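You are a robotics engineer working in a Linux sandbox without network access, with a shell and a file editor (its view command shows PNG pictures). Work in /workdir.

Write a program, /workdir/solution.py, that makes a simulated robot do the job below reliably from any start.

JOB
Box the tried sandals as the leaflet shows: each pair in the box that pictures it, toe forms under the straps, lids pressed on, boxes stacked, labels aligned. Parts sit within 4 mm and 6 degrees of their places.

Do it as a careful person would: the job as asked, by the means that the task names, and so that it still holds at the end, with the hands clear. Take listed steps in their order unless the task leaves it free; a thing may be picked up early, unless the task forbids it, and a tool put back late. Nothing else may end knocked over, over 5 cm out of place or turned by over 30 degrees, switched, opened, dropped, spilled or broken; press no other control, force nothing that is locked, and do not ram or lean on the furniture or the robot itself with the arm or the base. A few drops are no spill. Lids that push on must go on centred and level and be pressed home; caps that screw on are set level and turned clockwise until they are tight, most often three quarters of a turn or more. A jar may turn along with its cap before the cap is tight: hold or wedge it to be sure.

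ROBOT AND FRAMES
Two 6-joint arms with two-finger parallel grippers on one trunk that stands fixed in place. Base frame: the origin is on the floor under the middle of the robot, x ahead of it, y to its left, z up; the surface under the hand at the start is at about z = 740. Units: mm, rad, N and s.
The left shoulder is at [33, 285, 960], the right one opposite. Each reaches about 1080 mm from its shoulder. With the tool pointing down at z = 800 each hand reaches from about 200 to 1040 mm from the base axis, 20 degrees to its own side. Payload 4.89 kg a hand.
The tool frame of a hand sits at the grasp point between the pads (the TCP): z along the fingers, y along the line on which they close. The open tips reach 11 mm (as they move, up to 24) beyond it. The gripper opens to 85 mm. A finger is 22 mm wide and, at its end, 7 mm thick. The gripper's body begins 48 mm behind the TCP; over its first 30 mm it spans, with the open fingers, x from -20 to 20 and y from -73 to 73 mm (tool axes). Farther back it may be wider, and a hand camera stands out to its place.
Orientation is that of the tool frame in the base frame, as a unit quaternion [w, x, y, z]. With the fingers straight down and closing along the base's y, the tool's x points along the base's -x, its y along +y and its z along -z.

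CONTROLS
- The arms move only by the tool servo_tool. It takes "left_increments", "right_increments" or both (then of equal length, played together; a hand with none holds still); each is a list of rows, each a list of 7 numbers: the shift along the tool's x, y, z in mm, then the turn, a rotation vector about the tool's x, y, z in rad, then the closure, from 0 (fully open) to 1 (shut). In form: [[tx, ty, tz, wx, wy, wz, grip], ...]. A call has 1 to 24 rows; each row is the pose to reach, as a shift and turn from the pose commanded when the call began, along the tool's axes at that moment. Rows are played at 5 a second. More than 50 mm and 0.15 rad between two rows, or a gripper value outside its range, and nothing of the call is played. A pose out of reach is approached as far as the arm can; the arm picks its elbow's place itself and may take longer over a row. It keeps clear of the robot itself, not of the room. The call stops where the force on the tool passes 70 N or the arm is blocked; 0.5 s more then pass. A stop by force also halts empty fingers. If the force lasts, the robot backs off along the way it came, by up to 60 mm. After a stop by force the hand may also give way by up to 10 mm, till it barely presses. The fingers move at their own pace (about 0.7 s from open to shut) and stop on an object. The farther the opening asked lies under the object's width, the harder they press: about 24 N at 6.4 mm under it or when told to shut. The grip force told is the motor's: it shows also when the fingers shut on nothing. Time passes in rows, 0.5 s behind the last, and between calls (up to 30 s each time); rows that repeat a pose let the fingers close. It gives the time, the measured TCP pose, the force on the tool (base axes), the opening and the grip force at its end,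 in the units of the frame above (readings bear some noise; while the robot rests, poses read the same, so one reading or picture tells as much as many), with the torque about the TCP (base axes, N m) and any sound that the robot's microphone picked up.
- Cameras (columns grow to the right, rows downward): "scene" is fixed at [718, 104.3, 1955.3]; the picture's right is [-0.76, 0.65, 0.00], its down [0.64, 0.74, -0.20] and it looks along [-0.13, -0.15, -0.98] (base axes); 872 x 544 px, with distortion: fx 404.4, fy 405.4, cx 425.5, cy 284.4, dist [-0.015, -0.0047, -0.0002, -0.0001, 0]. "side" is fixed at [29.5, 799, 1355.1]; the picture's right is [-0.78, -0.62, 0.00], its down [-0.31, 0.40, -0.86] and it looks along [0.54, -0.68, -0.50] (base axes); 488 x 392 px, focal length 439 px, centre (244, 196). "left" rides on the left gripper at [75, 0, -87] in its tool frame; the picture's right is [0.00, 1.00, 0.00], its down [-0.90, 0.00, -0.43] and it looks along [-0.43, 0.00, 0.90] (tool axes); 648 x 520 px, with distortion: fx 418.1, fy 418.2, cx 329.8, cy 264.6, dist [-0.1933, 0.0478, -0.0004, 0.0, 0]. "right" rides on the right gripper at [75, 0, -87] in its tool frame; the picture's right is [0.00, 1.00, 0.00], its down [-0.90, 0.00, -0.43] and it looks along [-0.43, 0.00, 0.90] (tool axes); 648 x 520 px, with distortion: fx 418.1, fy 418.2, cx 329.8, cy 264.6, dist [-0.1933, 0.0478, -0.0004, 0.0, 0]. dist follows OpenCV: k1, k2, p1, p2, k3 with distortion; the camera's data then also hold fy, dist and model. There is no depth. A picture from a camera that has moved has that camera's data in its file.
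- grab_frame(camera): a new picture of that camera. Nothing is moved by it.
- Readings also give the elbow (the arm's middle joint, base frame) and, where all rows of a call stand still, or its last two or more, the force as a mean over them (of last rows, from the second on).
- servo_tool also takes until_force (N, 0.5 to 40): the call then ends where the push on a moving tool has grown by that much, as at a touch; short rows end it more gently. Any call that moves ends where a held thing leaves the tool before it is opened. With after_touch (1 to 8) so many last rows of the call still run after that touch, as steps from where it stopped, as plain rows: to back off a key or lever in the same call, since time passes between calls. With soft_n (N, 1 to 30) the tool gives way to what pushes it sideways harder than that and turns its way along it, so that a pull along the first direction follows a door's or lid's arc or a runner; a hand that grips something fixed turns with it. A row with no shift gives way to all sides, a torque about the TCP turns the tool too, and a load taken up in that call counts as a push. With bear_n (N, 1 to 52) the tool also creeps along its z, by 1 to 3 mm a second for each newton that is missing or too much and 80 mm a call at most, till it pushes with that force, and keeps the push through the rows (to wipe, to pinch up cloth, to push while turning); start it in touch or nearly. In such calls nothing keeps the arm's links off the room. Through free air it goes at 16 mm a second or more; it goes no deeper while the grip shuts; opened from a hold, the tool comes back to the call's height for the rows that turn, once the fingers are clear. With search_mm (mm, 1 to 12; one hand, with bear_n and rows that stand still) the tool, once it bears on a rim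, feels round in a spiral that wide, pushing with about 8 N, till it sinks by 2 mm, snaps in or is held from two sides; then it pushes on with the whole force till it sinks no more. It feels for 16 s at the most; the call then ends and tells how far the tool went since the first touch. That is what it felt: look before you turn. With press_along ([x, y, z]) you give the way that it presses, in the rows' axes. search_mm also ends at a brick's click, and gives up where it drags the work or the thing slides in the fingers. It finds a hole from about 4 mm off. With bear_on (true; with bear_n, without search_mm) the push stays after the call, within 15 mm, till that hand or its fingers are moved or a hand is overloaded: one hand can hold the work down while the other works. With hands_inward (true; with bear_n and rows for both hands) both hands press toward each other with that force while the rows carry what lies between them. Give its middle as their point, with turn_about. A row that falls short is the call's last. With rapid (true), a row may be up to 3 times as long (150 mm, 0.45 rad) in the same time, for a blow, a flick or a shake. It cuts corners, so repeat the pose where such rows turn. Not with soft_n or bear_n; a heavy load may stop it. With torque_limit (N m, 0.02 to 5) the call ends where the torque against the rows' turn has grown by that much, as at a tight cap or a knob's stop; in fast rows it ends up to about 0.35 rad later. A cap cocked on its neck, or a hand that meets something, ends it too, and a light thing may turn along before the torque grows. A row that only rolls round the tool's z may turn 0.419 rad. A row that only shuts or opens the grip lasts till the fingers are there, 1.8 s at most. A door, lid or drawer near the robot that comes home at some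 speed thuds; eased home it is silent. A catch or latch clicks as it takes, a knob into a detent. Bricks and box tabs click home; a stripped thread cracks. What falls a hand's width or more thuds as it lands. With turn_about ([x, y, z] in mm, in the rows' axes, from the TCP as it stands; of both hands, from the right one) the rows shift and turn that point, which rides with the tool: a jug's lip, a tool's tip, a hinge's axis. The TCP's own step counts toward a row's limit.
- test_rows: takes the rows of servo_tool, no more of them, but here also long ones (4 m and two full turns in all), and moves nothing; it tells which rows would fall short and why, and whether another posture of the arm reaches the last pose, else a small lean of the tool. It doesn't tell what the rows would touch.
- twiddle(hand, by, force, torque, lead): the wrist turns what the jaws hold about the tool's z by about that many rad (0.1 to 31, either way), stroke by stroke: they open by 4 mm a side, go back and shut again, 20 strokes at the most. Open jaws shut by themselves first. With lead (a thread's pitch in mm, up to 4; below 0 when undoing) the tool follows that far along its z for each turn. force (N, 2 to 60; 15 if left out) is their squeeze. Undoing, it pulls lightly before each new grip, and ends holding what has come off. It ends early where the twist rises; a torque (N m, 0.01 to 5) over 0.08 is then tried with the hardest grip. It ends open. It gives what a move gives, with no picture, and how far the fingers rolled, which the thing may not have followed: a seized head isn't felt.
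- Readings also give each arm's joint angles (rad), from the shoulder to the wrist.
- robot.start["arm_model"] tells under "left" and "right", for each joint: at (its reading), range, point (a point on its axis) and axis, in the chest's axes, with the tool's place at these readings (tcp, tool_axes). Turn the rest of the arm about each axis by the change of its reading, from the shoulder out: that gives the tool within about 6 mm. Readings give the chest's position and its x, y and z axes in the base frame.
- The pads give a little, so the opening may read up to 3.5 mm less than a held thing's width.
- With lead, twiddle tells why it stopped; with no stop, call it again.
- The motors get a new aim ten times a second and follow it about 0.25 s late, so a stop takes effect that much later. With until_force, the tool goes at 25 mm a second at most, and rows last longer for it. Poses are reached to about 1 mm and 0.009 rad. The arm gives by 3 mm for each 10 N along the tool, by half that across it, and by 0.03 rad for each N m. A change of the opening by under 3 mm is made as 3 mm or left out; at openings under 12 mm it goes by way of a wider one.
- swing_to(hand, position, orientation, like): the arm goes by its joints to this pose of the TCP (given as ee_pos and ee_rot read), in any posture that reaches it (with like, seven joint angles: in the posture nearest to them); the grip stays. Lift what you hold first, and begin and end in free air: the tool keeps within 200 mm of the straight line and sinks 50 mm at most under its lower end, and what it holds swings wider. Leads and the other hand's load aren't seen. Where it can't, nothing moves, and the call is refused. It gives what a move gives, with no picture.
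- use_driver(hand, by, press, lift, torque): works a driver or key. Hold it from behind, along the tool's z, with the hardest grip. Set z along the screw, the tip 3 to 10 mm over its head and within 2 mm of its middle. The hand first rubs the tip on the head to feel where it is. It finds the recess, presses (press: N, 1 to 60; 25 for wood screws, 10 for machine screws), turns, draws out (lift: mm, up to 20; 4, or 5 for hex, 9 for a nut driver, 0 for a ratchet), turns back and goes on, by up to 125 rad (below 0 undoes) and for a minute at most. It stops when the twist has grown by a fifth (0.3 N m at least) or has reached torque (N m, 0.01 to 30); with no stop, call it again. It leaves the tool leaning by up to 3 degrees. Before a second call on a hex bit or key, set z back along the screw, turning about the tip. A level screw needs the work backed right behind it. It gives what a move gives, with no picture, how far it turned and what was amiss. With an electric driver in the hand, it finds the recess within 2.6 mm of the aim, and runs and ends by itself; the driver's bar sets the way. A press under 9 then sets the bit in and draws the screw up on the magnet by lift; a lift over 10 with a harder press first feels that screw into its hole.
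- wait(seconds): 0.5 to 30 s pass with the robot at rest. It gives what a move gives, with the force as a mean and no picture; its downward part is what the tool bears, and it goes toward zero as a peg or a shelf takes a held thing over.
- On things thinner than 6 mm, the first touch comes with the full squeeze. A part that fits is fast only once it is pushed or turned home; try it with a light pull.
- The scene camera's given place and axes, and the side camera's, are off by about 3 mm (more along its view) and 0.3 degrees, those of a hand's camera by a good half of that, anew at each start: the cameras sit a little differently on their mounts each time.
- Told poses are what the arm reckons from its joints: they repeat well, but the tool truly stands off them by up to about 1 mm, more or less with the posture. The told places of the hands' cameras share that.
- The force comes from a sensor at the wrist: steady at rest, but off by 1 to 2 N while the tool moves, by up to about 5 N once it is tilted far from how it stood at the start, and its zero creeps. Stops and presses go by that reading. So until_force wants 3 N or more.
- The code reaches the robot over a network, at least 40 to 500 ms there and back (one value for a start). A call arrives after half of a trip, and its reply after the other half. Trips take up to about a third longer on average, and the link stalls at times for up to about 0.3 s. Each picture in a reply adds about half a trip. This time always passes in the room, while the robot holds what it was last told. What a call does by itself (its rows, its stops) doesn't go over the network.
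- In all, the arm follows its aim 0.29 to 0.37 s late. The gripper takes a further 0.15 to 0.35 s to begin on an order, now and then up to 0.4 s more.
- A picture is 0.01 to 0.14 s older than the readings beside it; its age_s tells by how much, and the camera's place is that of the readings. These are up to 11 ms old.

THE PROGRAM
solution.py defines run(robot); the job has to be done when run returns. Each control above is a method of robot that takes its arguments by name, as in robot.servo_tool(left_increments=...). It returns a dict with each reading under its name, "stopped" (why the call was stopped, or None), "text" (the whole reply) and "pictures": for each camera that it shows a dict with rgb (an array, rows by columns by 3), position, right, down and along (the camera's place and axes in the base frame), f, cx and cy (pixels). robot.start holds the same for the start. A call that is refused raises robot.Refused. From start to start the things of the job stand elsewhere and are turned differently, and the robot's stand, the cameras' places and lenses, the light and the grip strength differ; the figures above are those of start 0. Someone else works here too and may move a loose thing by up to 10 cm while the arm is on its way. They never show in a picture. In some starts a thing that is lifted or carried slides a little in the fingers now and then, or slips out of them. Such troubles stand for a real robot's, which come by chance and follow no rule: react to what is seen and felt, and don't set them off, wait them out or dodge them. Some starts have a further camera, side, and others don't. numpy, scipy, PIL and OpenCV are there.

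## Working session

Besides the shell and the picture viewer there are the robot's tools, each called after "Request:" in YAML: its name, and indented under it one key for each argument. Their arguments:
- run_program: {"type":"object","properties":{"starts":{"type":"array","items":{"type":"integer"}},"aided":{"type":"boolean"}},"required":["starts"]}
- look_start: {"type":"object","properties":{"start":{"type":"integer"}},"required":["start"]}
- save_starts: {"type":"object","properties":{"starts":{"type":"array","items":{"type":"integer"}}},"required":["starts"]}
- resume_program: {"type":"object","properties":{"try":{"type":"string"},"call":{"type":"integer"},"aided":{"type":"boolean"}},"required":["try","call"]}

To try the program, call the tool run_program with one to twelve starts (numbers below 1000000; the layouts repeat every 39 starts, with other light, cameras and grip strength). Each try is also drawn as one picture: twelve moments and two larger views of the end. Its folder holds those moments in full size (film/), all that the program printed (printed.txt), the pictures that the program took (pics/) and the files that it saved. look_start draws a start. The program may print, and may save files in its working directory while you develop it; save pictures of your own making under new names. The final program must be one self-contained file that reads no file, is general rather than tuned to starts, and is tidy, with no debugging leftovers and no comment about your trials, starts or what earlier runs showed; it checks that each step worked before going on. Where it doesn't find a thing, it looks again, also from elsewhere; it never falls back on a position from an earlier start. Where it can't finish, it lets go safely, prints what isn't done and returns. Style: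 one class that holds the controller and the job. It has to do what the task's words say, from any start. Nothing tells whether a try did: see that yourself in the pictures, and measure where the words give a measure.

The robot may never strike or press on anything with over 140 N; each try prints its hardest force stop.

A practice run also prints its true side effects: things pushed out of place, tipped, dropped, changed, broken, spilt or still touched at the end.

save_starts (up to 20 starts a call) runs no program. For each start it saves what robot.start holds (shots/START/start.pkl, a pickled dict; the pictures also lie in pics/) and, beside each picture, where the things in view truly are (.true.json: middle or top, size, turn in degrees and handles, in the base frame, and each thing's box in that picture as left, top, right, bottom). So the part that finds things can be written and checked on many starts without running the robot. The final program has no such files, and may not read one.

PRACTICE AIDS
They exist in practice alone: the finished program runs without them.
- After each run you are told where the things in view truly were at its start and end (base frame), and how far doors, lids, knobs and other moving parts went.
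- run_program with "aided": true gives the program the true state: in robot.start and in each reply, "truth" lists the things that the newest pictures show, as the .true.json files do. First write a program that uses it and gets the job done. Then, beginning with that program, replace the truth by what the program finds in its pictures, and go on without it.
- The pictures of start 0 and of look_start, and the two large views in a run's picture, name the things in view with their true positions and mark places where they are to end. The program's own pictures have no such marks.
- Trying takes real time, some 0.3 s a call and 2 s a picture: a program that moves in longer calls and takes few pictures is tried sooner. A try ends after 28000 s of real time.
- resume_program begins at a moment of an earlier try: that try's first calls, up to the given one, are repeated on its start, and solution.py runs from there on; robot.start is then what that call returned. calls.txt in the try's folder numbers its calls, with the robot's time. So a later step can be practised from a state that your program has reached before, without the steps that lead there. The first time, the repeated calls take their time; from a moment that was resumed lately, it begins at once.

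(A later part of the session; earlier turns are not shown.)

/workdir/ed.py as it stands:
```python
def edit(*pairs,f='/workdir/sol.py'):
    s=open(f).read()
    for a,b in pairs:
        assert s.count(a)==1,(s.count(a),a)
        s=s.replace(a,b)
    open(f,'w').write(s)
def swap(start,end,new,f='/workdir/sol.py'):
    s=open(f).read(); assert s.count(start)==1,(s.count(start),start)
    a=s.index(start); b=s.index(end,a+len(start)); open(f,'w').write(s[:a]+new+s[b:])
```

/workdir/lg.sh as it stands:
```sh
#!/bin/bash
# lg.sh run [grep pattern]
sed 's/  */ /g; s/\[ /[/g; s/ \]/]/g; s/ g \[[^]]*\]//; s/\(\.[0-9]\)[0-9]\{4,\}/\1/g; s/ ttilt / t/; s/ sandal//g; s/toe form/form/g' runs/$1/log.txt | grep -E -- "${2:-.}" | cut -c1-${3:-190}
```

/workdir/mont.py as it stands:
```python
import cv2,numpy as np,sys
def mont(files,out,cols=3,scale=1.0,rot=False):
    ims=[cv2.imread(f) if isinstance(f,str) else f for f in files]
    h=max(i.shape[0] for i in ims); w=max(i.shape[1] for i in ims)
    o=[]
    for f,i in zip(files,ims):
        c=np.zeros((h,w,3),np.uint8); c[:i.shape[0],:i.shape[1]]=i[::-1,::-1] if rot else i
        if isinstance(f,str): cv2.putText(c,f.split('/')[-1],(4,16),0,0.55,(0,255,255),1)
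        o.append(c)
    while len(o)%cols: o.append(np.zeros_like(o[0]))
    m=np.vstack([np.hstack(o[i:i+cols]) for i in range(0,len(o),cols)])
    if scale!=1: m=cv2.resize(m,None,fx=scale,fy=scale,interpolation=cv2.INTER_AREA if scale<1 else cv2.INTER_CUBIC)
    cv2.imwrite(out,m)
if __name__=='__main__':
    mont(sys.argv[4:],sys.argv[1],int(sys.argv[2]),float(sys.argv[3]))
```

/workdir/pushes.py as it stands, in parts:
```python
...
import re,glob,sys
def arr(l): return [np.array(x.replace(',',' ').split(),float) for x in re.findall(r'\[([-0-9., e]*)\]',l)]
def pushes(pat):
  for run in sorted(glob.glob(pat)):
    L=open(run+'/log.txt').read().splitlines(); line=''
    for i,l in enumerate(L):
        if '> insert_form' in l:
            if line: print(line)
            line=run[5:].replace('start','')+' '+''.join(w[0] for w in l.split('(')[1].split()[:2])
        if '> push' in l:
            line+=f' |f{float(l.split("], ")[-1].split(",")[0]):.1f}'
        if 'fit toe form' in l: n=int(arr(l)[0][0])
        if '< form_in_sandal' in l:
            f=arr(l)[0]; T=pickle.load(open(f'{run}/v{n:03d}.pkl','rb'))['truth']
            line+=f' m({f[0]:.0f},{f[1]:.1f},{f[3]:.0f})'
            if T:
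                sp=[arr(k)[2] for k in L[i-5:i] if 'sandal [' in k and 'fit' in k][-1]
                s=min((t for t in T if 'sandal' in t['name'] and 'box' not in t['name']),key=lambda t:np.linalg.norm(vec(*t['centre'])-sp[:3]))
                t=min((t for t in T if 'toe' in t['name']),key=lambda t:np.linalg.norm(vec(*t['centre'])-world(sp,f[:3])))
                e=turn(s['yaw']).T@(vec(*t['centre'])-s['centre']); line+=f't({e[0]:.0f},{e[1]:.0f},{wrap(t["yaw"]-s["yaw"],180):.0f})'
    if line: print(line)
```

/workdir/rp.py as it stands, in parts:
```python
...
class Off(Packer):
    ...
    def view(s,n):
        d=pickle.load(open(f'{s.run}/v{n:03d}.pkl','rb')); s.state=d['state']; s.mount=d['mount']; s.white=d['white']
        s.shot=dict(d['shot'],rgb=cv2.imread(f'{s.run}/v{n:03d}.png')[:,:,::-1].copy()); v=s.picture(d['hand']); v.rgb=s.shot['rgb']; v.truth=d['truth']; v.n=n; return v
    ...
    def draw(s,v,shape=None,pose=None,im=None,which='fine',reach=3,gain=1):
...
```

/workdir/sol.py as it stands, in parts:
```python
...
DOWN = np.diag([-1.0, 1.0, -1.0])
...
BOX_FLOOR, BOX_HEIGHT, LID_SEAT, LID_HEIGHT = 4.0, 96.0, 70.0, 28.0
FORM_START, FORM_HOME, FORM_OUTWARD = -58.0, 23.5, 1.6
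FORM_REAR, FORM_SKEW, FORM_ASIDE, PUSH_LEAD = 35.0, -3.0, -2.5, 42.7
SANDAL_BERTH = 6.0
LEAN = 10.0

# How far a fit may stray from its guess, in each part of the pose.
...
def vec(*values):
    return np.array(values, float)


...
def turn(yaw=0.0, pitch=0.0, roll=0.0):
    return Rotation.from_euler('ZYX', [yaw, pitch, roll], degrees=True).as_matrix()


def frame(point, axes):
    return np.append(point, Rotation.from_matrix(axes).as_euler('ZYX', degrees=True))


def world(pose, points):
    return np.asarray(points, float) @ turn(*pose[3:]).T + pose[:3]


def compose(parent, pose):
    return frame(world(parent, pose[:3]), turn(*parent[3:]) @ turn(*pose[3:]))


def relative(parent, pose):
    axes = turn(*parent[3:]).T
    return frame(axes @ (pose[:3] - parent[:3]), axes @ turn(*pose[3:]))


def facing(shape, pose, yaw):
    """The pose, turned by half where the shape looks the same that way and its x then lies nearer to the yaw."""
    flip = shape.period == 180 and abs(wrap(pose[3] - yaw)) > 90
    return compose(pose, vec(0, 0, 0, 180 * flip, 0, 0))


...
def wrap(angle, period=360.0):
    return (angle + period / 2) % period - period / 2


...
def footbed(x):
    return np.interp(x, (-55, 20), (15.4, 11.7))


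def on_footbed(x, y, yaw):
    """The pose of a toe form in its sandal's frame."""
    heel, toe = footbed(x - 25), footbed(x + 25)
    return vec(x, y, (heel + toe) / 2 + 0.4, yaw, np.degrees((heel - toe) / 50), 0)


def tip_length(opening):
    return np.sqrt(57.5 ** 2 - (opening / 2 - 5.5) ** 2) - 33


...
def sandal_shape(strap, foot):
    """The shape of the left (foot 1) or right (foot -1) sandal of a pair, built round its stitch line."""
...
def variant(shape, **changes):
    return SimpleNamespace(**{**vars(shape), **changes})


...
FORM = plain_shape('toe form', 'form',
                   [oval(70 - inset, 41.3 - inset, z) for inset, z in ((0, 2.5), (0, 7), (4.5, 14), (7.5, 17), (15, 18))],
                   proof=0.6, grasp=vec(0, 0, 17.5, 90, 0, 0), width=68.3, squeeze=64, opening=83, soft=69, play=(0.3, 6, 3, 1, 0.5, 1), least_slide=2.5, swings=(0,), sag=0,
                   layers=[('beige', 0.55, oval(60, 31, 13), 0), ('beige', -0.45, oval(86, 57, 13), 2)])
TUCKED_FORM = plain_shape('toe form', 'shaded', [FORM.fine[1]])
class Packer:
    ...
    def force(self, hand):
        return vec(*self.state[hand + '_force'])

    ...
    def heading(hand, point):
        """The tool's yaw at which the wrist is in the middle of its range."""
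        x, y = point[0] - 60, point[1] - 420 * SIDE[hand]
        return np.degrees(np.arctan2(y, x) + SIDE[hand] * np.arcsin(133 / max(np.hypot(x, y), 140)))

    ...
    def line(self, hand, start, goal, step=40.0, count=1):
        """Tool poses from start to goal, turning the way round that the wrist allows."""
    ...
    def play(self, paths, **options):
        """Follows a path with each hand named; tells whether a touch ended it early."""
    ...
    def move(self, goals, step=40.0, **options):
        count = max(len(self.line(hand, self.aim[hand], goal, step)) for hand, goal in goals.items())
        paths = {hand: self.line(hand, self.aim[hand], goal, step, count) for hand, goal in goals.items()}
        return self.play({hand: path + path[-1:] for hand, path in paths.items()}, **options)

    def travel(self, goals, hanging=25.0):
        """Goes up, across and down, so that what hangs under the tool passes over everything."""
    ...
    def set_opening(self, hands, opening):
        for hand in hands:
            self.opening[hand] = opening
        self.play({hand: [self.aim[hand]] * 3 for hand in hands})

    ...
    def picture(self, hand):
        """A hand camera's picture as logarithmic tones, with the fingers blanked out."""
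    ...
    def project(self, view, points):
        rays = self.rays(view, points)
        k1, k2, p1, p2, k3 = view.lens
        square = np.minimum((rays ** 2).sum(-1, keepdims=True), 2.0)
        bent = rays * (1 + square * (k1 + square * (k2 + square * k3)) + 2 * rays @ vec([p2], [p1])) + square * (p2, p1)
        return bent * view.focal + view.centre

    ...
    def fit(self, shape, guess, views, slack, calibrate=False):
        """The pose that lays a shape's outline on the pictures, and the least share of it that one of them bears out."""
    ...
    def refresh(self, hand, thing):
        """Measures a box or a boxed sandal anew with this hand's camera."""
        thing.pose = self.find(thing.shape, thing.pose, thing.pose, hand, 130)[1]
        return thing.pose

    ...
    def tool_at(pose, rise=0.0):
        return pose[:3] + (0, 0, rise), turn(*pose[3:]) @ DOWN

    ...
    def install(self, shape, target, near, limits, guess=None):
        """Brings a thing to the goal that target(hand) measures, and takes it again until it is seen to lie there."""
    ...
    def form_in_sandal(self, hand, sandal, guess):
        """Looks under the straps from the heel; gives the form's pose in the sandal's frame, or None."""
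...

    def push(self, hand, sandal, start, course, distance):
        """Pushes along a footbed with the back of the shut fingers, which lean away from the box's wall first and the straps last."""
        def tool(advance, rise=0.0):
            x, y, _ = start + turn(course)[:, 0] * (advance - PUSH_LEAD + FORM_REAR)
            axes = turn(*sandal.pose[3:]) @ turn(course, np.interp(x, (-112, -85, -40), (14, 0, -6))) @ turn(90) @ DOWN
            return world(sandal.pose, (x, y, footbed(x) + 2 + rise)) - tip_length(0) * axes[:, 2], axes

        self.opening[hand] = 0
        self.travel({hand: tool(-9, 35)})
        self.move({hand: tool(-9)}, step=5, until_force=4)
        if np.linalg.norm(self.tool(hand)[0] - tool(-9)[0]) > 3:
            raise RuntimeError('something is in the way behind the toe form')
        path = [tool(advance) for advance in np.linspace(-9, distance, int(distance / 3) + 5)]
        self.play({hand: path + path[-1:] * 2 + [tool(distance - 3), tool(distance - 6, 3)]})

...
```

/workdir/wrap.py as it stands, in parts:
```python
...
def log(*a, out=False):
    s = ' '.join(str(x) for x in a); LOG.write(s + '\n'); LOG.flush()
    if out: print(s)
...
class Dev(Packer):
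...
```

```bash
cd /workdir; cat runs/050_start33/exp.txt | head -60 | awk '{printf "%s | ", $0; if (NR%2==0) print ""}'; grep "fit toe" runs/050_start33/log.txt | sed 's/.*-> //; s/  */ /g' | awk 'NR%6==1' | tr '\n' ' '
```

```text
180.00 -2.88 3.15 15.15 4.00 -6.00 2.00 30.11 -0.71 -1.03 0.87 | 180.00 -3.91 10.96 10.96 -4.00 -6.00 2.00 29.84 7.71 4.26 0.94 | 
180.00 0.35 -2.35 -2.35 4.00 -6.00 2.00 30.00 -2.19 -2.46 0.93 | 180.00 -2.11 2.48 2.48 -4.00 -6.00 2.00 29.49 1.30 2.18 0.83 | 
180.00 0.07 3.09 15.09 0.00 8.00 2.00 32.84 2.66 2.15 0.98 | 0.00 2.22 3.01 3.01 -4.00 -6.00 2.00 29.48 2.03 -0.90 0.78 | 
0.00 1.31 -1.72 10.28 -4.00 -6.00 2.00 28.38 6.94 3.29 0.95 | 0.00 4.60 -10.15 -10.15 0.00 -6.00 2.00 28.96 -5.40 0.97 0.94 | 
0.00 5.58 -2.49 -2.49 0.00 -6.00 2.00 28.52 0.85 2.58 0.93 | 180.00 8.16 0.78 0.78 0.00 8.00 2.00 32.12 0.73 2.26 0.96 | 
180.00 10.42 -2.85 -2.85 0.00 8.00 2.00 33.36 -2.54 -1.52 0.98 | 180.00 8.90 -10.75 -10.75 0.00 8.00 2.00 33.72 -1.23 -1.73 0.98 | 
180.00 7.17 -5.78 -5.78 -4.00 -6.00 2.00 30.10 0.06 0.75 0.91 | 0.00 7.92 -1.26 -13.26 0.00 0.00 2.00 29.96 -0.99 -4.05 0.98 | 
0.00 3.87 3.81 3.81 -4.00 0.00 2.00 30.44 3.76 0.13 1.00 | 0.00 4.00 -4.47 -16.47 0.00 -6.00 2.00 28.04 -7.53 1.86 0.90 | 
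0.00 5.86 -2.11 9.89 4.00 -6.00 2.00 28.82 6.58 3.19 0.95 | 180.00 9.05 -9.36 -21.36 0.00 8.00 2.00 32.76 -1.27 0.67 0.78 | 
180.00 9.72 -5.87 -17.87 0.00 8.00 2.00 32.09 -2.43 -0.75 0.96 | 180.00 8.97 -10.93 1.07 0.00 8.00 2.00 33.32 -4.32 -5.58 0.93 | 
0.00 3.39 0.45 12.45 4.00 8.00 2.00 31.85 1.89 -1.59 0.96 | 0.00 1.81 2.57 2.57 0.00 -6.00 2.00 29.94 1.48 -1.73 0.93 | 
0.00 0.08 -6.52 -6.52 4.00 0.00 2.00 30.77 -5.05 -2.61 0.98 | 180.00 -2.53 6.88 18.88 0.00 -6.00 2.00 29.58 1.32 1.04 0.94 | 
180.00 -1.48 -2.60 9.40 -4.00 8.00 2.00 33.02 -4.09 -2.62 0.84 | 180.00 -4.10 7.74 -4.26 0.00 8.00 2.00 32.81 5.79 4.32 0.96 | 
0.00 0.22 -2.80 -2.80 -4.00 0.00 2.00 30.89 0.37 -2.80 0.87 | 0.00 -2.58 7.17 -4.83 4.00 8.00 2.00 32.36 4.99 0.35 0.82 | 
0.00 -2.23 -3.40 -3.40 0.00 -6.00 2.00 28.72 -0.78 2.69 0.87 | 0.00 0.46 -1.71 10.29 0.00 0.00 2.00 30.70 -1.84 -4.79 0.87 | 
180.00 -4.33 -2.64 -2.64 0.00 -6.00 2.00 30.03 -2.68 -3.58 0.96 | 180.00 -7.91 10.58 22.58 0.00 8.00 2.00 33.25 1.50 0.36 0.87 | 
180.00 -7.55 8.24 8.24 -4.00 0.00 2.00 30.87 6.63 6.08 0.83 | 180.00 -1.47 -1.23 10.77 4.00 8.00 2.00 32.45 -1.92 -2.55 0.89 | 
0.00 -4.02 -4.27 7.73 4.00 -6.00 2.00 27.69 3.57 -0.78 0.84 | 0.00 -4.80 0.40 0.40 4.00 -6.00 2.00 28.84 4.13 4.73 0.91 | 
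0.00 -0.07 -0.41 -12.41 -4.00 0.00 2.00 29.69 1.36 -2.38 0.87 | 0.00 -2.45 -8.03 -8.03 0.00 -6.00 2.00 28.26 -3.46 -0.30 0.89 | 
180.00 -2.75 3.81 -8.19 -4.00 -6.00 2.00 29.18 2.70 4.56 0.90 | 180.00 1.80 -1.71 -13.71 -4.00 0.00 2.00 30.41 0.18 1.60 0.98 | 
180.00 3.41 0.18 0.18 0.00 8.00 2.00 33.15 -0.20 0.76 0.96 | 180.00 4.17 -1.42 10.58 -4.00 8.00 2.00 32.61 -2.10 -0.49 0.91 | 
0.00 3.68 -6.71 5.29 0.00 8.00 2.00 32.89 -3.02 -4.10 0.98 | 0.00 -0.42 6.82 6.82 -4.00 -6.00 2.00 29.01 5.75 2.41 0.98 | 
0.00 1.99 -7.60 -7.60 -4.00 8.00 2.00 32.33 5.32 5.87 0.98 | 0.00 7.86 -2.32 -2.32 -4.00 0.00 2.00 30.86 0.09 -4.77 0.96 | 
180.00 3.10 -2.86 -2.86 0.00 -6.00 2.00 30.14 -2.78 -2.90 0.96 | 180.00 0.20 7.89 7.89 0.00 -6.00 2.00 30.64 2.96 4.06 0.96 | 
180.00 4.26 1.81 1.81 4.00 0.00 2.00 30.62 1.22 0.85 0.93 | 180.00 5.11 -3.19 -15.19 0.00 -6.00 2.00 28.80 -1.51 -0.39 0.89 | 
0.00 4.72 -7.85 -7.85 -4.00 -6.00 2.00 29.78 0.62 5.23 0.87 | 0.00 9.95 -9.03 -9.03 -4.00 -6.00 2.00 29.88 1.31 8.89 0.93 | 
0.00 18.84 -8.62 3.38 0.00 -6.00 2.00 29.79 7.84 -2.64 0.72 | 0.00 16.19 -2.15 9.85 -4.00 8.00 2.00 30.28 6.54 -6.41 0.42 | 
180.00 9.78 9.63 -2.37 0.00 -6.00 2.00 24.32 -5.21 -4.48 0.52 | 180.00 5.31 8.65 20.65 0.00 0.00 2.00 22.93 -1.38 -4.38 0.44 | 
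180.00 0.93 0.08 0.08 0.00 0.00 2.00 23.50 -0.28 -1.64 0.51 | 180.00 -0.72 0.86 0.86 4.00 0.00 2.00 23.65 0.01 -1.49 0.51 | 
0.00 -2.21 -2.01 9.99 0.00 8.00 2.00 25.37 1.93 2.91 0.64 | 0.00 0.70 -5.64 6.36 4.00 -6.00 2.00 23.44 -0.02 -6.18 0.46 | 
[796.8 402.4 749. -2.9 0. -0. ] q 0.98  [673.5 401.2 749. 1.3 0. 0. ] q 0.78  [ 660.8 396.5 749. -172.8 -0. -0. ] q 0.98  [ 714.8 401.7 749. -170.3 -0. -0. ] q 0.78  [711.9 398.9 749. 178.5 0. 0. ] q 0.94  [768.7 401. 749. -4.3 0. 0. ] q 0.87  [698.9 412.5 749. -0.1 -0. 0. ] q 0.91  [ 631.3 404.7 749. -176.3 -0. 0. ] q 0.91  [ 695.1 418.2 749. -175.7 0. -0. ] q 0.96  [747.6 454.9 749. 9.8 0. -0. ] q 0.42  [701.5 456.6 749. -5.5 0. 0. ] q 0.46  [654.2 455.8 749. 178.1 -0. 0. ] q 0.46  [708.9 455.2 749. 178.3 -0. 0. ] q 0.49  [713.4 455.8 749. 2.5 -0. -0. ] q 0.50  [670.6 455.4 749. 176.9 -0. 0. ] q 0.57  [718.7 454.9 749. 178.8 -0. 0. ] q 0.51  [729.3 461.9 749. 2.5 0. -0. ] q 0.71  [644.4 454.9 749. 178.4 -0. 0. ] q 0.48  [741.6 455.2 749. 177.7 -0. 0. ] q 0.52  
```

```bash
cd /workdir && python - <<'E'
import numpy as np
np.set_printoptions(precision=2,suppress=True,linewidth=200)
D=np.loadtxt('runs/050_start33/exp.txt')[:52]
way,own,face,course,e,lean,hh,dx,dy,dyaw,q=D.T
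ang=np.degrees(np.arctan2(dy,dx)); rear=np.degrees(np.arctan2(dy-35*np.radians(dyaw),dx))
for L in (-6,0,8):
    m=lean==L; print('lean',L,m.sum())
    A=np.column_stack([face,course-face,e,way==0,way==180])[m].astype(float)
    for n,y in (('dir',ang),('yaw',dyaw)):
        c=np.linalg.lstsq(A,y[m],rcond=None)[0]; print('  ',n,c,'res',np.std(A@c-y[m]).round(2))
    for r in sorted(np.column_stack([way,face,course-face,e,ang-face,dyaw,dyaw-face,rear-course])[m].tolist()): print('     ',np.array(r).round(1))
E
```

```text
lean -6 25
   dir [ 0.79  0.46 -0.67  3.37 -0.75] res 4.63
   yaw [ 0.07 -0.01 -0.38  2.3   0.2 ] res 2.48
      [  0.  -10.2   0.    0.   -0.4   1.   11.1  -1.5]
      [ 0.  -9.   0.  -4.  11.5  8.9 17.9  1.2]
      [ 0.  -8.   0.   0.   1.  -0.3  7.7  1.4]
      [ 0.  -7.8  0.  -4.   9.   5.2 13.1  2.9]
      [  0.   -4.5 -12.    0.  -10.6   1.9   6.3  -0.7]
      [ 0.  -4.3 12.   4.  11.6 -0.8  3.5  0.6]
      [ 0.  -3.4  0.   0.   1.8  2.7  6.1 -1.4]
      [ 0.  -2.5  0.   0.   4.2  2.6  5.1  1. ]
      [ 0.  -2.1 12.   4.  15.   3.2  5.3 -0.8]
      [ 0.  -1.7 12.  -4.  15.5  3.3  5.  -0.4]
      [0.  0.4 0.  4.  7.7 4.7 4.3 2.1]
      [ 0.   2.6  0.   0.   0.3 -1.7 -4.3  2.3]
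      [ 0.   3.   0.  -4.   0.9 -0.9 -3.9  2. ]
      [ 0.   6.8  0.  -4.   4.4  2.4 -4.4  1.6]
      [180.   -5.8   0.   -4.    5.9   0.8   6.5   5. ]
      [180.   -3.2 -12.    0.    0.2  -0.4   2.8  12.7]
      [180.   -2.9   0.    0.   -2.4  -2.9  -0.    0.9]
      [180.   -2.6   0.    0.   -2.5  -3.6  -0.9   1.7]
      [180.   -2.4   0.    4.   -1.8  -2.5  -0.1   1. ]
      [180.    2.5   0.   -4.    0.    2.2  -0.3  -2.5]
      [180.    3.2  12.    4.   -4.5  -1.   -4.2 -15.3]
      [180.    3.8 -12.   -4.    1.5   4.6   0.7   8. ]
      [180.    6.9  12.    0.   -4.3   1.   -5.8 -17.6]
      [180.    7.9   0.    0.   -2.4   4.1  -3.8  -7. ]
      [180.   11.    0.   -4.    3.5   4.3  -6.7  -1.2]
lean 0 10
   dir [ 1.16 -0.02 -0.51  0.35  0.91] res 0.95
   yaw [ 0.37 -0.02 -0.05 -2.56  1.65] res 1.3
      [ 0.  -6.5  0.   4.  -2.8 -2.6  3.9  0.1]
      [ 0.  -2.8  0.  -4.   3.5 -2.8  0.   6.7]
      [ 0.  -2.3  0.  -4.   2.5 -4.8 -2.4  7.9]
      [ 0.  -1.7 12.   0.  -1.7 -4.8 -3.1 -8.3]
      [  0.   -1.3 -12.    0.   -0.6  -4.   -2.8  16.1]
      [  0.   -0.4 -12.   -4.    3.   -2.4  -2.   17.8]
      [ 0.   3.8  0.  -4.   3.2  0.1 -3.7  3.1]
      [180.   -1.7 -12.   -4.    2.    1.6   3.3  12.2]
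      [180.    1.8   0.    4.    0.5   0.8  -1.   -0.5]
      [180.    8.2   0.   -4.    3.9   6.1  -2.2  -2.8]
lean 8 17
   dir [ 0.54 -0.22 -0.33  5.96  0.19] res 3.18
   yaw [ 0.23 -0.15 -0.58  1.55  0.28] res 1.82
      [ 0.  -7.6  0.  -4.  16.9  5.9 13.5 10.7]
      [ 0.  -6.7 12.   0.   1.5 -4.1  2.6 -6.2]
      [ 0.   0.4 12.   4.   2.9 -1.6 -2.  -7.3]
      [  0.    7.2 -12.    4.    1.6   0.4  -6.8  13.2]
      [180.  -10.9  12.    0.    3.5  -5.6   5.4  -2.6]
      [180.  -10.8   0.    0.    8.7  -1.7   9.   10.5]
      [180.   -9.4 -12.    0.    7.1   0.7  10.   18.4]
      [180.   -5.9 -12.    0.    1.5  -0.8   5.1  14.4]
      [180.   -2.8   0.    0.   -1.5  -1.5   1.3   0.1]
      [180.   -2.6  12.   -4.   -4.5  -2.6  -0.  -13.7]
      [180.   -1.4  12.   -4.   -2.3  -0.5   0.9 -13.7]
      [180.   -1.2  12.    4.   -2.2  -2.6  -1.3 -11.4]
      [180.    0.2   0.    0.   -0.5   0.8   0.6  -1.3]
      [180.    0.8   0.    0.    0.5   2.3   1.5  -1.9]
      [180.    3.1  12.    0.    1.5   2.2  -0.9 -12.7]
      [180.    7.7 -12.    0.    2.3   4.3  -3.4   9.7]
      [180.   10.6  12.    0.   -8.    0.4 -10.2 -20.4]
```

```bash
cd /workdir && cat > exp8.py <<'E'

def run(robot):
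    d = Dev(robot); h = 'left'
    m, w, pose, foot, f = CASE
    d.mount[h] = vec(*m); d.white[h] = vec(*w); S = vec(*pose); f = on_footbed(*f)
    start = world(f, (-35, 0, 0))
    def tool(advance, rise=0.0):
        x, y, _ = start + turn(COURSE)[:, 0] * (advance - PUSH_LEAD + FORM_REAR)
        axes = turn(*S[3:]) @ turn(COURSE, np.interp(x, *LEANS)) @ turn(90) @ DOWN
        return world(S, (x, y, footbed(x) + HIGH + rise)) - tip_length(0) * axes[:, 2], axes
    d.opening[h] = 0
    d.travel({h: tool(-9, 35)}); d.move({h: tool(-9)}, step=5, until_force=4)
    last = -9
    for a in STOPS:
        path = [tool(k) for k in np.linspace(last, a, int((a - last) / 3) + 2)]; last = a
        d.play({h: path + path[-1:] * 2})
        v = d.picture(h); tip = relative(S, frame(d.tool(h)[0] + tip_length(0) * d.tool(h)[1][:, 2], d.tool(h)[1] @ DOWN @ turn(-90)))
        g = on_footbed(tip[0] + 42.7, f[1], f[3])
        p, q = d.fit(TUCKED_FORM, compose(S, g), [v], (4, 3, 0.05, 4, 0.1, 0.1)); f = relative(S, p)
        T = [t for t in v.truth if 'toe' in t['name'] and np.linalg.norm(vec(*t['centre']) - p[:3]) < 30]
        print(a, 'tip', tip[:5], 'form', f[[0, 1, 3]], f'{q:.2f}', [(relative(S, vec(*t['centre'], t['yaw'], 0, 0))[[0, 1, 3]], t['tilt']) for t in T])
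E
cat sol.py wrap.py exp8.py > solution.py && cat >> solution.py <<'E'
CASE = [1.483, -1.408, -0.047, 0.102, 0.158, 0.161], [0.03, -0.06, 5.1], (439.2, 146.8, 753, 0.5, 0, 0), 1, (-59.3, 1.6, 0.3)
COURSE, LEANS, HIGH, STOPS = 1.0, ((-112, -85, -40), (14, 0, -6)), 2, (-4, 0, 5, 10, 15, 21, 27, 33, 42, 52, 62, 72, 82)
E
```

```text
(no output)
```

Request:
resume_program:
  try: "048_start33"
  call: 119
  aided: true

```text
start 33: the program ran to its end; ended at 306 s after 28 calls; force stops 0; side effects: none; picture: runs/051_start33/film.png
truly, at the start (base frame, mm): coral slide sandal middle [360.0, -457.0, 774.0], turned -151.0 degrees; toe form middle [581.0, 417.0, 758.0], turned -69.0 degrees; coral slide sandal middle [437.0, 270.0, 775.0], turned 177.0 degrees; toe form middle [549.0, -450.0, 757.0], turned -48.0 degrees; lagoon sandal box middle [440.0, -113.0, 797.0], turned -90.0 degrees; teal cross-strap sandal middle [413.0, 380.0, 774.0], turned -177.0 degrees; toe form middle [797.0, 402.0, 758.0], turned 178.0 degrees; teal cross-strap sandal middle [437.0, -280.0, 774.0], turned 3.0 degrees; toe form middle [785.0, -455.0, 756.0], turned 82.0 degrees; navy box lid middle [712.0, 167.0, 763.0], turned 180.0 degrees; navy box lid middle [712.0, -177.0, 763.0], turned 180.0 degrees; coral sandal box middle [440.0, 103.0, 797.0], turned -90.0 degrees; returns board middle [540.0, -5.0, 744.0], turned -90.0 degrees; number one cube middle [580.0, -534.0, 754.0], turned -88.0 degrees; number nine cube middle [642.0, -534.0, 754.0], turned -89.0 degrees; number three cube middle [704.0, -534.0, 754.0], turned -92.0 degrees
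truly, at the end (base frame, mm): coral slide sandal middle [439.0, 147.0, 779.0], turned 1.0 degrees; toe form middle [462.0, 143.0, 774.0], turned 5.0 degrees; coral slide sandal middle [440.0, 61.0, 779.0], turned 180.0 degrees; toe form middle [549.0, -450.0, 757.0], turned -49.0 degrees; lagoon sandal box middle [440.0, -113.0, 797.0], turned -90.0 degrees; teal cross-strap sandal middle [413.0, 380.0, 774.0], turned -177.0 degrees; toe form middle [797.0, 402.0, 758.0], turned 178.0 degrees; teal cross-strap sandal middle [437.0, -280.0, 774.0], turned 3.0 degrees; toe form middle [785.0, -455.0, 756.0], turned 82.0 degrees; navy box lid middle [712.0, 167.0, 763.0], turned -180.0 degrees; navy box lid middle [712.0, -177.0, 763.0], turned -180.0 degrees; coral sandal box middle [440.0, 103.0, 797.0], turned -90.0 degrees; returns board middle [540.0, -5.0, 744.0], turned -90.0 degrees; shoe rest middle [624.0, 315.0, 511.0], turned -180.0 degrees; number one cube middle [580.0, -534.0, 754.0], turned -88.0 degrees; number nine cube middle [580.0, -596.0, 754.0], turned -94.0 degrees
-4 tip [-106.5    0.3   17.     1.3   10.7] form [-60.3   1.1  -1. ] 0.62 [(array([-58.2,   1.7,   0.5]), 1)]
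0 tip [-102.1    2.    17.     0.9    8.9] form [-57.1   1.4  -0.9] 0.67 [(array([-55.2,   1.7,   0.5]), 1)]
5 tip [-97.    1.2  18.    1.    6.1] form [-53.7   1.4  -0.5] 0.72 [(array([-52.2,   1.7,   0.5]), 1)]
10 tip [-91.6   1.5  17.2   1.    3.6] form [-47.7   1.    1.5] 0.71 [(array([-46.2,   0.6,   2.5]), 2)]
15 tip [-87.1   2.   17.2   1.    1.3] form [-42.8  -0.4   9.9] 0.76 [(array([-41.2,  -0.4,  10.5]), 2)]
21 tip [-80.5   0.7  17.1   1.   -0.7] form [-38.3  -3.   10.1] 0.62 [(array([-36.2,  -2.5,  11.5]), 3)]
27 tip [-75.    2.5  17.7   1.   -1. ] form [-32.2  -5.3   8.8] 0.62 [(array([-31.2,  -4.5,   7.5]), 3)]
33 tip [-69.    1.7  17.9   1.   -2.2] form [-26.8  -5.9   7.1] 0.60 [(array([-25.2,  -5.6,   6.5]), 2)]
42 tip [-60.5   1.5  16.9   0.9  -3.4] form [-18.7  -6.    7. ] 0.60 [(array([-17.2,  -5.6,   6.5]), 2)]
52 tip [-50.2   2.7  17.6   1.3  -5. ] form [-8.7 -5.5  6.9] 0.50 [(array([-7.3, -5.7,  5.5]), 2)]
62 tip [-39.5   1.9  16.5   0.9  -5.7] form [ 1.9 -5.2  7.1] 0.43 [(array([ 3.8, -4.8,  6.5]), 2)]
72 tip [-30.    2.7  16.2   0.9  -6. ] form [11.6 -4.2  5.5] 0.24 [(array([12.8, -3.9,  5.5]), 1)]
82 tip [-19.8   2.3  15.6   1.5  -6.3] form [21.9 -4.1  5. ] 0.19 [(array([22.8, -4. ,  4.5]), 1)]
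```

```bash
cd /workdir && cat > exp9.py <<'E'

def run(robot):
    d = Dev(robot); h = 'left'
    m, w, pose, foot, f = CASE
    d.mount[h] = vec(*m); d.white[h] = vec(*w); S = vec(*pose); f = on_footbed(*f)
    start = world(f, (-35, 0, 0))
    def tool(advance, rise=0.0):
        x, y, _ = start + turn(COURSE)[:, 0] * (advance - 11)
        axes = turn(*S[3:]) @ turn(COURSE, 0, ROLL) @ turn(180) @ DOWN
        return world(S, (x, y, footbed(x - 11) + HIGH + rise)) - tip_length(0) * axes[:, 2], axes
    d.opening[h] = 0
    d.travel({h: tool(-9, 35)}); d.move({h: tool(-9)}, step=5, until_force=4)
    last = -9
    for a in STOPS:
        path = [tool(k) for k in np.linspace(last, a, int((a - last) / 3) + 2)]; last = a
        d.play({h: path + path[-1:] * 2})
        v = d.picture(h); tip = relative(S, frame(d.tool(h)[0] + tip_length(0) * d.tool(h)[1][:, 2], d.tool(h)[1] @ DOWN @ turn(180)))
        g = on_footbed(tip[0] + 46, f[1], f[3])
        p, q = d.fit(TUCKED_FORM, compose(S, g), [v], (4, 3, 0.05, 4, 0.1, 0.1)); f = relative(S, p)
        T = [t for t in v.truth if 'toe' in t['name'] and np.linalg.norm(vec(*t['centre']) - p[:3]) < 30]
        print(a, 'tip', tip[:3], d.force(h), 'form', f[[0, 1, 3]], f'{q:.2f}', [(relative(S, vec(*t['centre'], t['yaw'], 0, 0))[[0, 1, 3]], t['tilt']) for t in T])
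E
cat sol.py wrap.py exp9.py > solution.py && cat >> solution.py <<'E'
CASE = [1.483, -1.408, -0.047, 0.102, 0.158, 0.161], [0.03, -0.06, 5.1], (439.2, 146.8, 753, 0.5, 0, 0), 1, (-59.3, 1.6, 0.3)
COURSE, ROLL, HIGH, STOPS = 0.0, 14, 3.2, (-4, 0, 5, 10, 15, 21, 27, 33, 42, 52, 62, 72, 82)
E
python - <<'E'
from sol import *
print((turn(0,0,14)@turn(180)@DOWN)[:,2])
E
```

```text
[ 0.          0.2419219  -0.97029573]
```

Request:
resume_program:
  try: "048_start33"
  call: 119
  aided: true

```text
start 33: the program ran to its end; ended at 309 s after 29 calls; force stops 0; side effects: none; picture: runs/052_start33/film.png
truly, at the start (base frame, mm): coral slide sandal middle [360.0, -457.0, 774.0], turned -151.0 degrees; toe form middle [581.0, 417.0, 758.0], turned -69.0 degrees; coral slide sandal middle [437.0, 270.0, 775.0], turned 177.0 degrees; toe form middle [549.0, -450.0, 757.0], turned -48.0 degrees; lagoon sandal box middle [440.0, -113.0, 797.0], turned -90.0 degrees; teal cross-strap sandal middle [413.0, 380.0, 774.0], turned -177.0 degrees; toe form middle [797.0, 402.0, 758.0], turned 178.0 degrees; teal cross-strap sandal middle [437.0, -280.0, 774.0], turned 3.0 degrees; toe form middle [785.0, -455.0, 756.0], turned 82.0 degrees; navy box lid middle [712.0, 167.0, 763.0], turned 180.0 degrees; navy box lid middle [712.0, -177.0, 763.0], turned 180.0 degrees; coral sandal box middle [440.0, 103.0, 797.0], turned -90.0 degrees; returns board middle [540.0, -5.0, 744.0], turned -90.0 degrees; number one cube middle [580.0, -534.0, 754.0], turned -88.0 degrees; number nine cube middle [642.0, -534.0, 754.0], turned -89.0 degrees; number three cube middle [704.0, -534.0, 754.0], turned -92.0 degrees
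truly, at the end (base frame, mm): coral slide sandal middle [439.0, 147.0, 779.0], turned 1.0 degrees; coral slide sandal middle [440.0, 61.0, 779.0], turned 180.0 degrees; toe form middle [549.0, -450.0, 757.0], turned -49.0 degrees; lagoon sandal box middle [440.0, -113.0, 797.0], turned -90.0 degrees; teal cross-strap sandal middle [413.0, 380.0, 774.0], turned -177.0 degrees; toe form middle [797.0, 402.0, 758.0], turned 178.0 degrees; teal cross-strap sandal middle [437.0, -280.0, 774.0], turned 3.0 degrees; toe form middle [785.0, -455.0, 756.0], turned 82.0 degrees; navy box lid middle [712.0, 167.0, 763.0], turned -180.0 degrees; navy box lid middle [712.0, -177.0, 763.0], turned -180.0 degrees; coral sandal box middle [440.0, 103.0, 797.0], turned -90.0 degrees; returns board middle [540.0, -5.0, 744.0], turned -90.0 degrees; shoe rest middle [624.0, 315.0, 511.0], turned -180.0 degrees; number one cube middle [580.0, -534.0, 754.0], turned -88.0 degrees; number nine cube middle [580.0, -596.0, 754.0], turned -94.0 degrees; number two cube middle [580.0, -658.0, 754.0], turned -85.0 degrees
-4 tip [-109.4    1.7   18.7] [ 0.3  1.2 -1.3] form [-59.1   1.7   1.2] 0.75 [(array([-58.2,   1.7,   0.5]), 1)]
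0 tip [-105.4    1.3   18.9] [-0.2  1.4 -1.5] form [-59.2   1.6   1.4] 0.76 [(array([-58.2,   1.7,   0.5]), 1)]
5 tip [-100.6    0.9   18.1] [ 0.   1.2 -1.4] form [-54.8   2.1   2.6] 0.79 [(array([-54.2,   1.7,   1.5]), 1)]
10 tip [-94.9   1.6  18.7] [-0.4  1.6 -1.3] form [-48.8   2.    3.3] 0.65 [(array([-48.2,   1.6,   3.5]), 2)]
15 tip [-91.1   1.1  18.5] [-0.4  0.8 -1.3] form [-45.8   0.8   5.8] 0.61 [(array([-45.2,   0.6,   5.5]), 3)]
21 tip [-83.6   1.3  18.7] [ 0.1  0.9 -1.2] form [-38.5   1.1   6.4] 0.73 [(array([-37.2,   0.5,   6.5]), 3)]
27 tip [-78.7   2.   18.7] [-0.1  0.9 -1.4] form [-33.1   1.    6.6] 0.64 [(array([-32.2,   0.5,   6.5]), 3)]
33 tip [-72.1   1.8  18.6] [-0.3  1.4 -1.1] form [-27.1   0.6   7.8] 0.42 [(array([-26.2,   0.4,   7.5]), 2)]
42 tip [-62.7   0.6  18.3] [-0.1  1.4 -1.1] form [-18.2   1.3   9.9] 0.42 [(array([-17.2,   0.4,   8.5]), 2)]
52 tip [-54.    1.5  18.9] [ 0.1  1.3 -1.3] form [-9.7  0.9  9.5] 0.31 [(array([-8.2,  0.3,  9.5]), 2)]
62 tip [-43.5   1.7  18. ] [-0.1  1.2 -1.6] form [ 1.3  1.  11.2] 0.24 [(array([1.8, 0.2, 9.5]), 2)]
72 tip [-33.4   1.1  18.2] [ 0.2  1.  -1.6] form [11.1  0.3 11.5] 0.11 [(array([11.8, -0.9, 10.5]), 1)]
82 tip [-23.4   1.6  18.1] [-0.1  0.7 -1.4] form [22.6  0.3 11.5] 0.00 [(array([21.8,  0. , 10.5]), 1)]
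```

```bash
cd /workdir && ./lg.sh 048_start33 "< find \(.*v[0-9]+\)|> insert_form" | awk '/insert_form/{print; c=0; next} {c++; if(c==2) print}' | tail -9; cat > tmp/a.py <<'E'
from rp import *
import re
L=open('runs/048_start33/log.txt').read().splitlines()
ims=[]
def arr(l): return [np.array(x.replace(',',' ').split(),float) for x in re.findall(r'\[([-0-9., e]*)\]',l)]
for i,l in enumerate(L):
    if '> insert_form' in l:
        k=next(k for k in L[i:] if ' fit ' in k and 'sandal' in k); a=arr(k); n=int(a[0][0]); sp=a[2]
        o=Off('048_start33'); v=o.view(n)
        for z in (22,):
            xs,ys=np.meshgrid(np.arange(-70,90,.33),np.arange(55,-55,-.33))
            px=o.project(v,world(sp,np.dstack([xs,ys,0*xs+z]))).astype(np.float32)
            im=cv2.remap(v.rgb[:,:,::-1].copy(),px,None,cv2.INTER_LINEAR); im=np.clip(im*1.4,0,255).astype(np.uint8)
            for x in range(-40,81,20): cv2.line(im,(int((x+70)/.33),0),(int((x+70)/.33),400),(255,255,255) if x else (0,255,255),1)
            for y in (-20,20): cv2.line(im,(0,int((55-y)/.33)),(500,int((55-y)/.33)),(200,200,200),1)
            cv2.putText(im,l.split('(')[1][:11]+' cam %s'%np.round(relative(sp,vec(*v.origin,0,0,0))[:3]),(4,16),0,.5,(0,255,255),1); ims.append(im)
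cv2.imwrite('tmp/a.png',np.vstack([np.hstack(ims[:2]),np.hstack(ims[2:4])]))
E
python - < tmp/a.py
```

```text
 < find (right, [440.4 -111.7 749. 0.1 -0. 0.], v8)
 > insert_form c93 t210 (coral left)
 < find (left, [438.8 147.1 753. 0.6 -0. -0.], v37)
 > insert_form c140 t339 (coral right)
 < find (left, [439.2 61.4 753. 179.8 -0. -0.], v50)
 > insert_form c320 t797 (teal left)
 < find (right, [440. 148.6 851. 0.5 0. 0.], v102)
 > insert_form c371 t929 (teal right)
 < find (right, [439.4 61.9 851. -179.7 0. 0.], v118)
```

View /workdir/tmp/a.png

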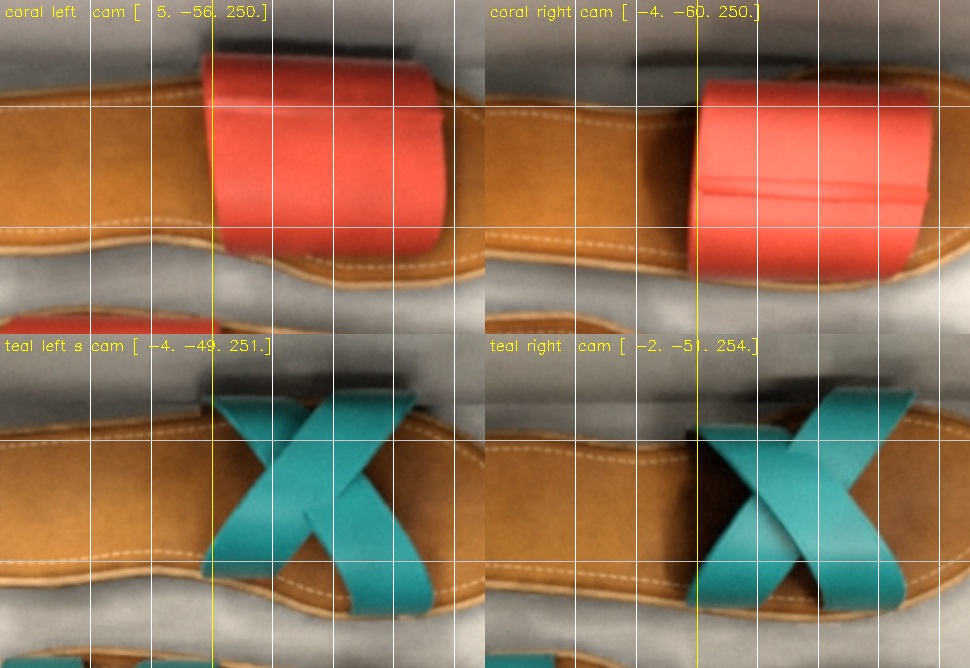

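```bash
cd /workdir && cp sol.py tmp/sol_048.py && cat > tmp/x.py <<'E'
from ed import *
edit(("FORM_START, FORM_HOME, FORM_OUTWARD = -58.0, 23.5, 1.6\nFORM_REAR, FORM_SKEW, FORM_ASIDE, PUSH_LEAD = 35.0, -3.0, -2.5, 42.7\n",
      "FORM_START, FORM_ENTERED, FORM_HOME, FORM_OUTWARD = -58.0, 6.0, 23.5, 1.6\n"))
swap("    def push(self, hand, sandal, start, course, distance):", "    # Lids\n", '''    def beside_wall(self, hand, sandal, form, tips, opening):
        """The tool's pose with its tips at a point of a form's frame, closing across the form and leaning away from the box's wall."""
        pose = compose(compose(sandal.pose, form), vec(*tips, 0, 0, WALL_LEAN))
        flip = abs(wrap(pose[3] - self.heading(hand, pose))) > 90
        return self.tool_at(compose(pose, vec(0, 0, tip_length(opening), 180 * flip, 0, 0)))

    def descend(self, hand, goal):
        """Comes to a pose along the tool's own axis."""
        point, axes = goal
        self.travel({hand: (point - 40 * axes[:, 2], axes)})
        self.move({hand: goal}, step=5, until_force=5)
        if np.linalg.norm(self.tool(hand)[0] - point) > 3:
            raise RuntimeError('something is in the way of the fingers')

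    def lead_form(self, hand, sandal, form):
        """Takes a form by its flanks, which squares it, and leads it in until the fingers near the straps."""
        def tool(pose, rise=0.0):
            return self.beside_wall(hand, sandal, pose, (-23, -1.2, 8.4 + rise), 40)

        self.opening[hand] = 48
        self.descend(hand, tool(form))
        self.set_opening([hand], 36)
        self.PIC(hand)
        if self.state[hand + '_width'] > 37.5:
            path = [tool(on_footbed(x, sandal.form_place[1], 0), 1.5) for x in np.linspace(form[0], FORM_ENTERED, 14)]
            self.play({hand: [tool(form, 1.5), *path, *[tool(on_footbed(FORM_ENTERED, sandal.form_place[1], 0))] * 2]})
        self.PIC(hand)
        self.set_opening([hand], 46)
        self.PIC(hand)
        point, axes = self.aim[hand]
        self.move({hand: (point - 30 * axes[:, 2], axes)}, step=10)

    def push_form(self, hand, sandal, form):
        """Pushes a form the rest of its way with the side of the shut fingers."""
        def tool(x):
            return self.beside_wall(hand, sandal, vec(x, form[1], footbed(x - 50), 0, 0, 0), (-45.4, 0, 3.6), 0)

        self.opening[hand] = 0
        self.descend(hand, tool(form[0] - 8))
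        stops = np.arange(sandal.form_place[0], form[0] - 8, -2.5)[::-1]
        self.play({hand: [tool(x) for x in (*stops, stops[-1], stops[-1], stops[-1] - 3, stops[-1] - 6)]})

    def insert_form(self, sandal):
        start = on_footbed(FORM_START, sandal.form_place[1], 0) * (1, 1, 1, 1, 0, 1)
        near = compose(sandal.pose, start)
        hand, pose = self.install(FORM, lambda hand: compose(self.refresh(hand, sandal), start), near, (7, 2.4, 4))
        x, y, _, yaw, _, _ = facing(FORM, relative(sandal.pose, pose), 0)
        self.lead_form(hand, sandal, on_footbed(x, y, yaw))
        form = self.form_in_sandal(hand, sandal, on_footbed(FORM_ENTERED, sandal.form_place[1], 0))
        self.push_form(hand, sandal, form)
        form = self.form_in_sandal(hand, sandal, on_footbed(*sandal.form_place, 0))
        self.settled.append((FORM, compose(sandal.pose, form)))

''')
edit(("LEAN = 10.0\n","LEAN, WALL_LEAN = 10.0, 17.0\n"))
E
python - < tmp/x.py
cat > exp10.py <<'E'

def PIC(d, h):
    v = d.picture(h); S = d.S.pose
    T = [t for t in v.truth or [] if 'toe' in t['name'] and np.linalg.norm(vec(*t['centre']) - S[:3]) < 90]
    print(v.n, 'w', d.state[h + '_width'], d.state[h + '_gripper_force'], d.force(h), [(relative(S, vec(*t['centre'], t['yaw'], 0, 0))[:4], t['tilt']) for t in T])
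Dev.PIC = PIC
def run(robot):
    d = Dev(robot); h = 'left'
    m, w, pose, foot, f = CASE
    d.mount[h] = vec(*m); d.white[h] = vec(*w)
    s = d.S = SimpleNamespace(shape=variant(sandal_shape('coral', foot), proof=0.3), pose=vec(*pose), form_place=vec(23.5, 1.6 * foot))
    d.lead_form(h, s, on_footbed(*f))
    form = d.form_in_sandal(h, s, on_footbed(FORM_ENTERED, s.form_place[1], 0)); print(form); d.PIC(h)
    d.push_form(h, s, form)
    form = d.form_in_sandal(h, s, on_footbed(*s.form_place, 0)); print(form); d.PIC(h)
E
cat sol.py wrap.py exp10.py > solution.py && cat >> solution.py <<'E'
CASE = [1.483, -1.408, -0.047, 0.102, 0.158, 0.161], [0.03, -0.06, 5.1], (439.2, 146.8, 753, 0.5, 0, 0), 1, (-59.3, 1.6, 0.3)
E
```

```text
(no output)
```

Request:
resume_program:
  try: "048_start33"
  call: 119
  aided: true

```text
start 33: the program crashed; ended at 286 s after 13 calls; force stops 0; side effects: none; picture: runs/053_start33/film.png
truly, at the start (base frame, mm): coral slide sandal middle [360.0, -457.0, 774.0], turned -151.0 degrees; toe form middle [581.0, 417.0, 758.0], turned -69.0 degrees; coral slide sandal middle [437.0, 270.0, 775.0], turned 177.0 degrees; toe form middle [549.0, -450.0, 757.0], turned -48.0 degrees; lagoon sandal box middle [440.0, -113.0, 797.0], turned -90.0 degrees; teal cross-strap sandal middle [413.0, 380.0, 774.0], turned -177.0 degrees; toe form middle [797.0, 402.0, 758.0], turned 178.0 degrees; teal cross-strap sandal middle [437.0, -280.0, 774.0], turned 3.0 degrees; toe form middle [785.0, -455.0, 756.0], turned 82.0 degrees; navy box lid middle [712.0, 167.0, 763.0], turned 180.0 degrees; navy box lid middle [712.0, -177.0, 763.0], turned 180.0 degrees; coral sandal box middle [440.0, 103.0, 797.0],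 turned -90.0 degrees; returns board middle [540.0, -5.0, 744.0], turned -90.0 degrees; number one cube middle [580.0, -534.0, 754.0], turned -88.0 degrees; number nine cube middle [642.0, -534.0, 754.0], turned -89.0 degrees; number three cube middle [704.0, -534.0, 754.0], turned -92.0 degrees
truly, at the end (base frame, mm): coral slide sandal middle [439.0, 147.0, 779.0], turned 1.0 degrees; toe form middle [381.0, 148.0, 777.0], turned 0.0 degrees; coral slide sandal middle [440.0, 61.0, 779.0], turned 180.0 degrees; toe form middle [549.0, -450.0, 757.0], turned -48.0 degrees; lagoon sandal box middle [440.0, -113.0, 797.0], turned -90.0 degrees; teal cross-strap sandal middle [413.0, 380.0, 774.0], turned -177.0 degrees; toe form middle [797.0, 402.0, 758.0], turned 178.0 degrees; teal cross-strap sandal middle [437.0, -280.0, 774.0], turned 3.0 degrees; toe form middle [785.0, -455.0, 756.0], turned 82.0 degrees; navy box lid middle [712.0, 167.0, 763.0], turned -180.0 degrees; navy box lid middle [712.0, -177.0, 763.0], turned -180.0 degrees; coral sandal box middle [440.0, 103.0, 797.0], turned -90.0 degrees; returns board middle [540.0, -5.0, 744.0], turned -90.0 degrees; number one cube middle [580.0, -534.0, 754.0], turned -88.0 degrees; number nine cube middle [580.0, -596.0, 754.0], turned -94.0 degrees; number two cube middle [580.0, -658.0, 754.0], turned -85.0 degrees
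1 w 36.3 0.0 [ 0.3  1.4 -1.1] [(array([-58.2,   1.7,  24. ,  -0.5]), 1)]
2 w 36.3 0.0 [ 0.3  1.4 -1.1] [(array([-58.2,   1.7,  24. ,  -0.5]), 1)]
3 w 46.4 0.0 [ 0.4  1.5 -1. ] [(array([-58.2,   1.7,  24. ,  -0.5]), 1)]
None
6 w 85.0 0.1 [-0.7 -0.1  0.3] [(array([-58.2,   1.6,  24. ,  -0.5]), 1)]
Traceback (most recent call last):
  File "solution.py", line 1145, in run
    d.push_form(h, s, form)
    ~~~~~~~~~~~^^^^^^^^^^^^
  File "solution.py", line 787, in push_form
    self.descend(hand, tool(form[0] - 8))
                            ~~~~^^^
TypeError: 'NoneType' object is not subscriptable
```

```bash
cd /workdir && cat > tmp/a.py <<'E'
from rp import *
o=Off('053_start33'); v=o.view(1)
S=vec(439.2,146.8,753,0.5,0,0); f=compose(S,on_footbed(-59.3,1.6,0.3))
im=o.draw(v,TUCKED_FORM,f,gain=1.3); raw=np.clip(v.rgb[:,:,::-1]*1.3,0,255).astype(np.uint8)
p,a=o.tool('left'); print(relative(f,frame(p,a@DOWN)), relative(f,frame(p+a[:,2]*tip_length(36.3),a@DOWN)))
cv2.imwrite('tmp/a.png',np.hstack([cv2.resize(x[160:520,130:530],None,fx=1.5,fy=1.5,interpolation=cv2.INTER_CUBIC) for x in (raw,im)]))
E
python - < tmp/a.py
```

```text
[-22.9  -7.6  30.4  -0.1  -0.1  17. ] [-22.9  -0.8   8.4  -0.1  -0.1  17. ]
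```

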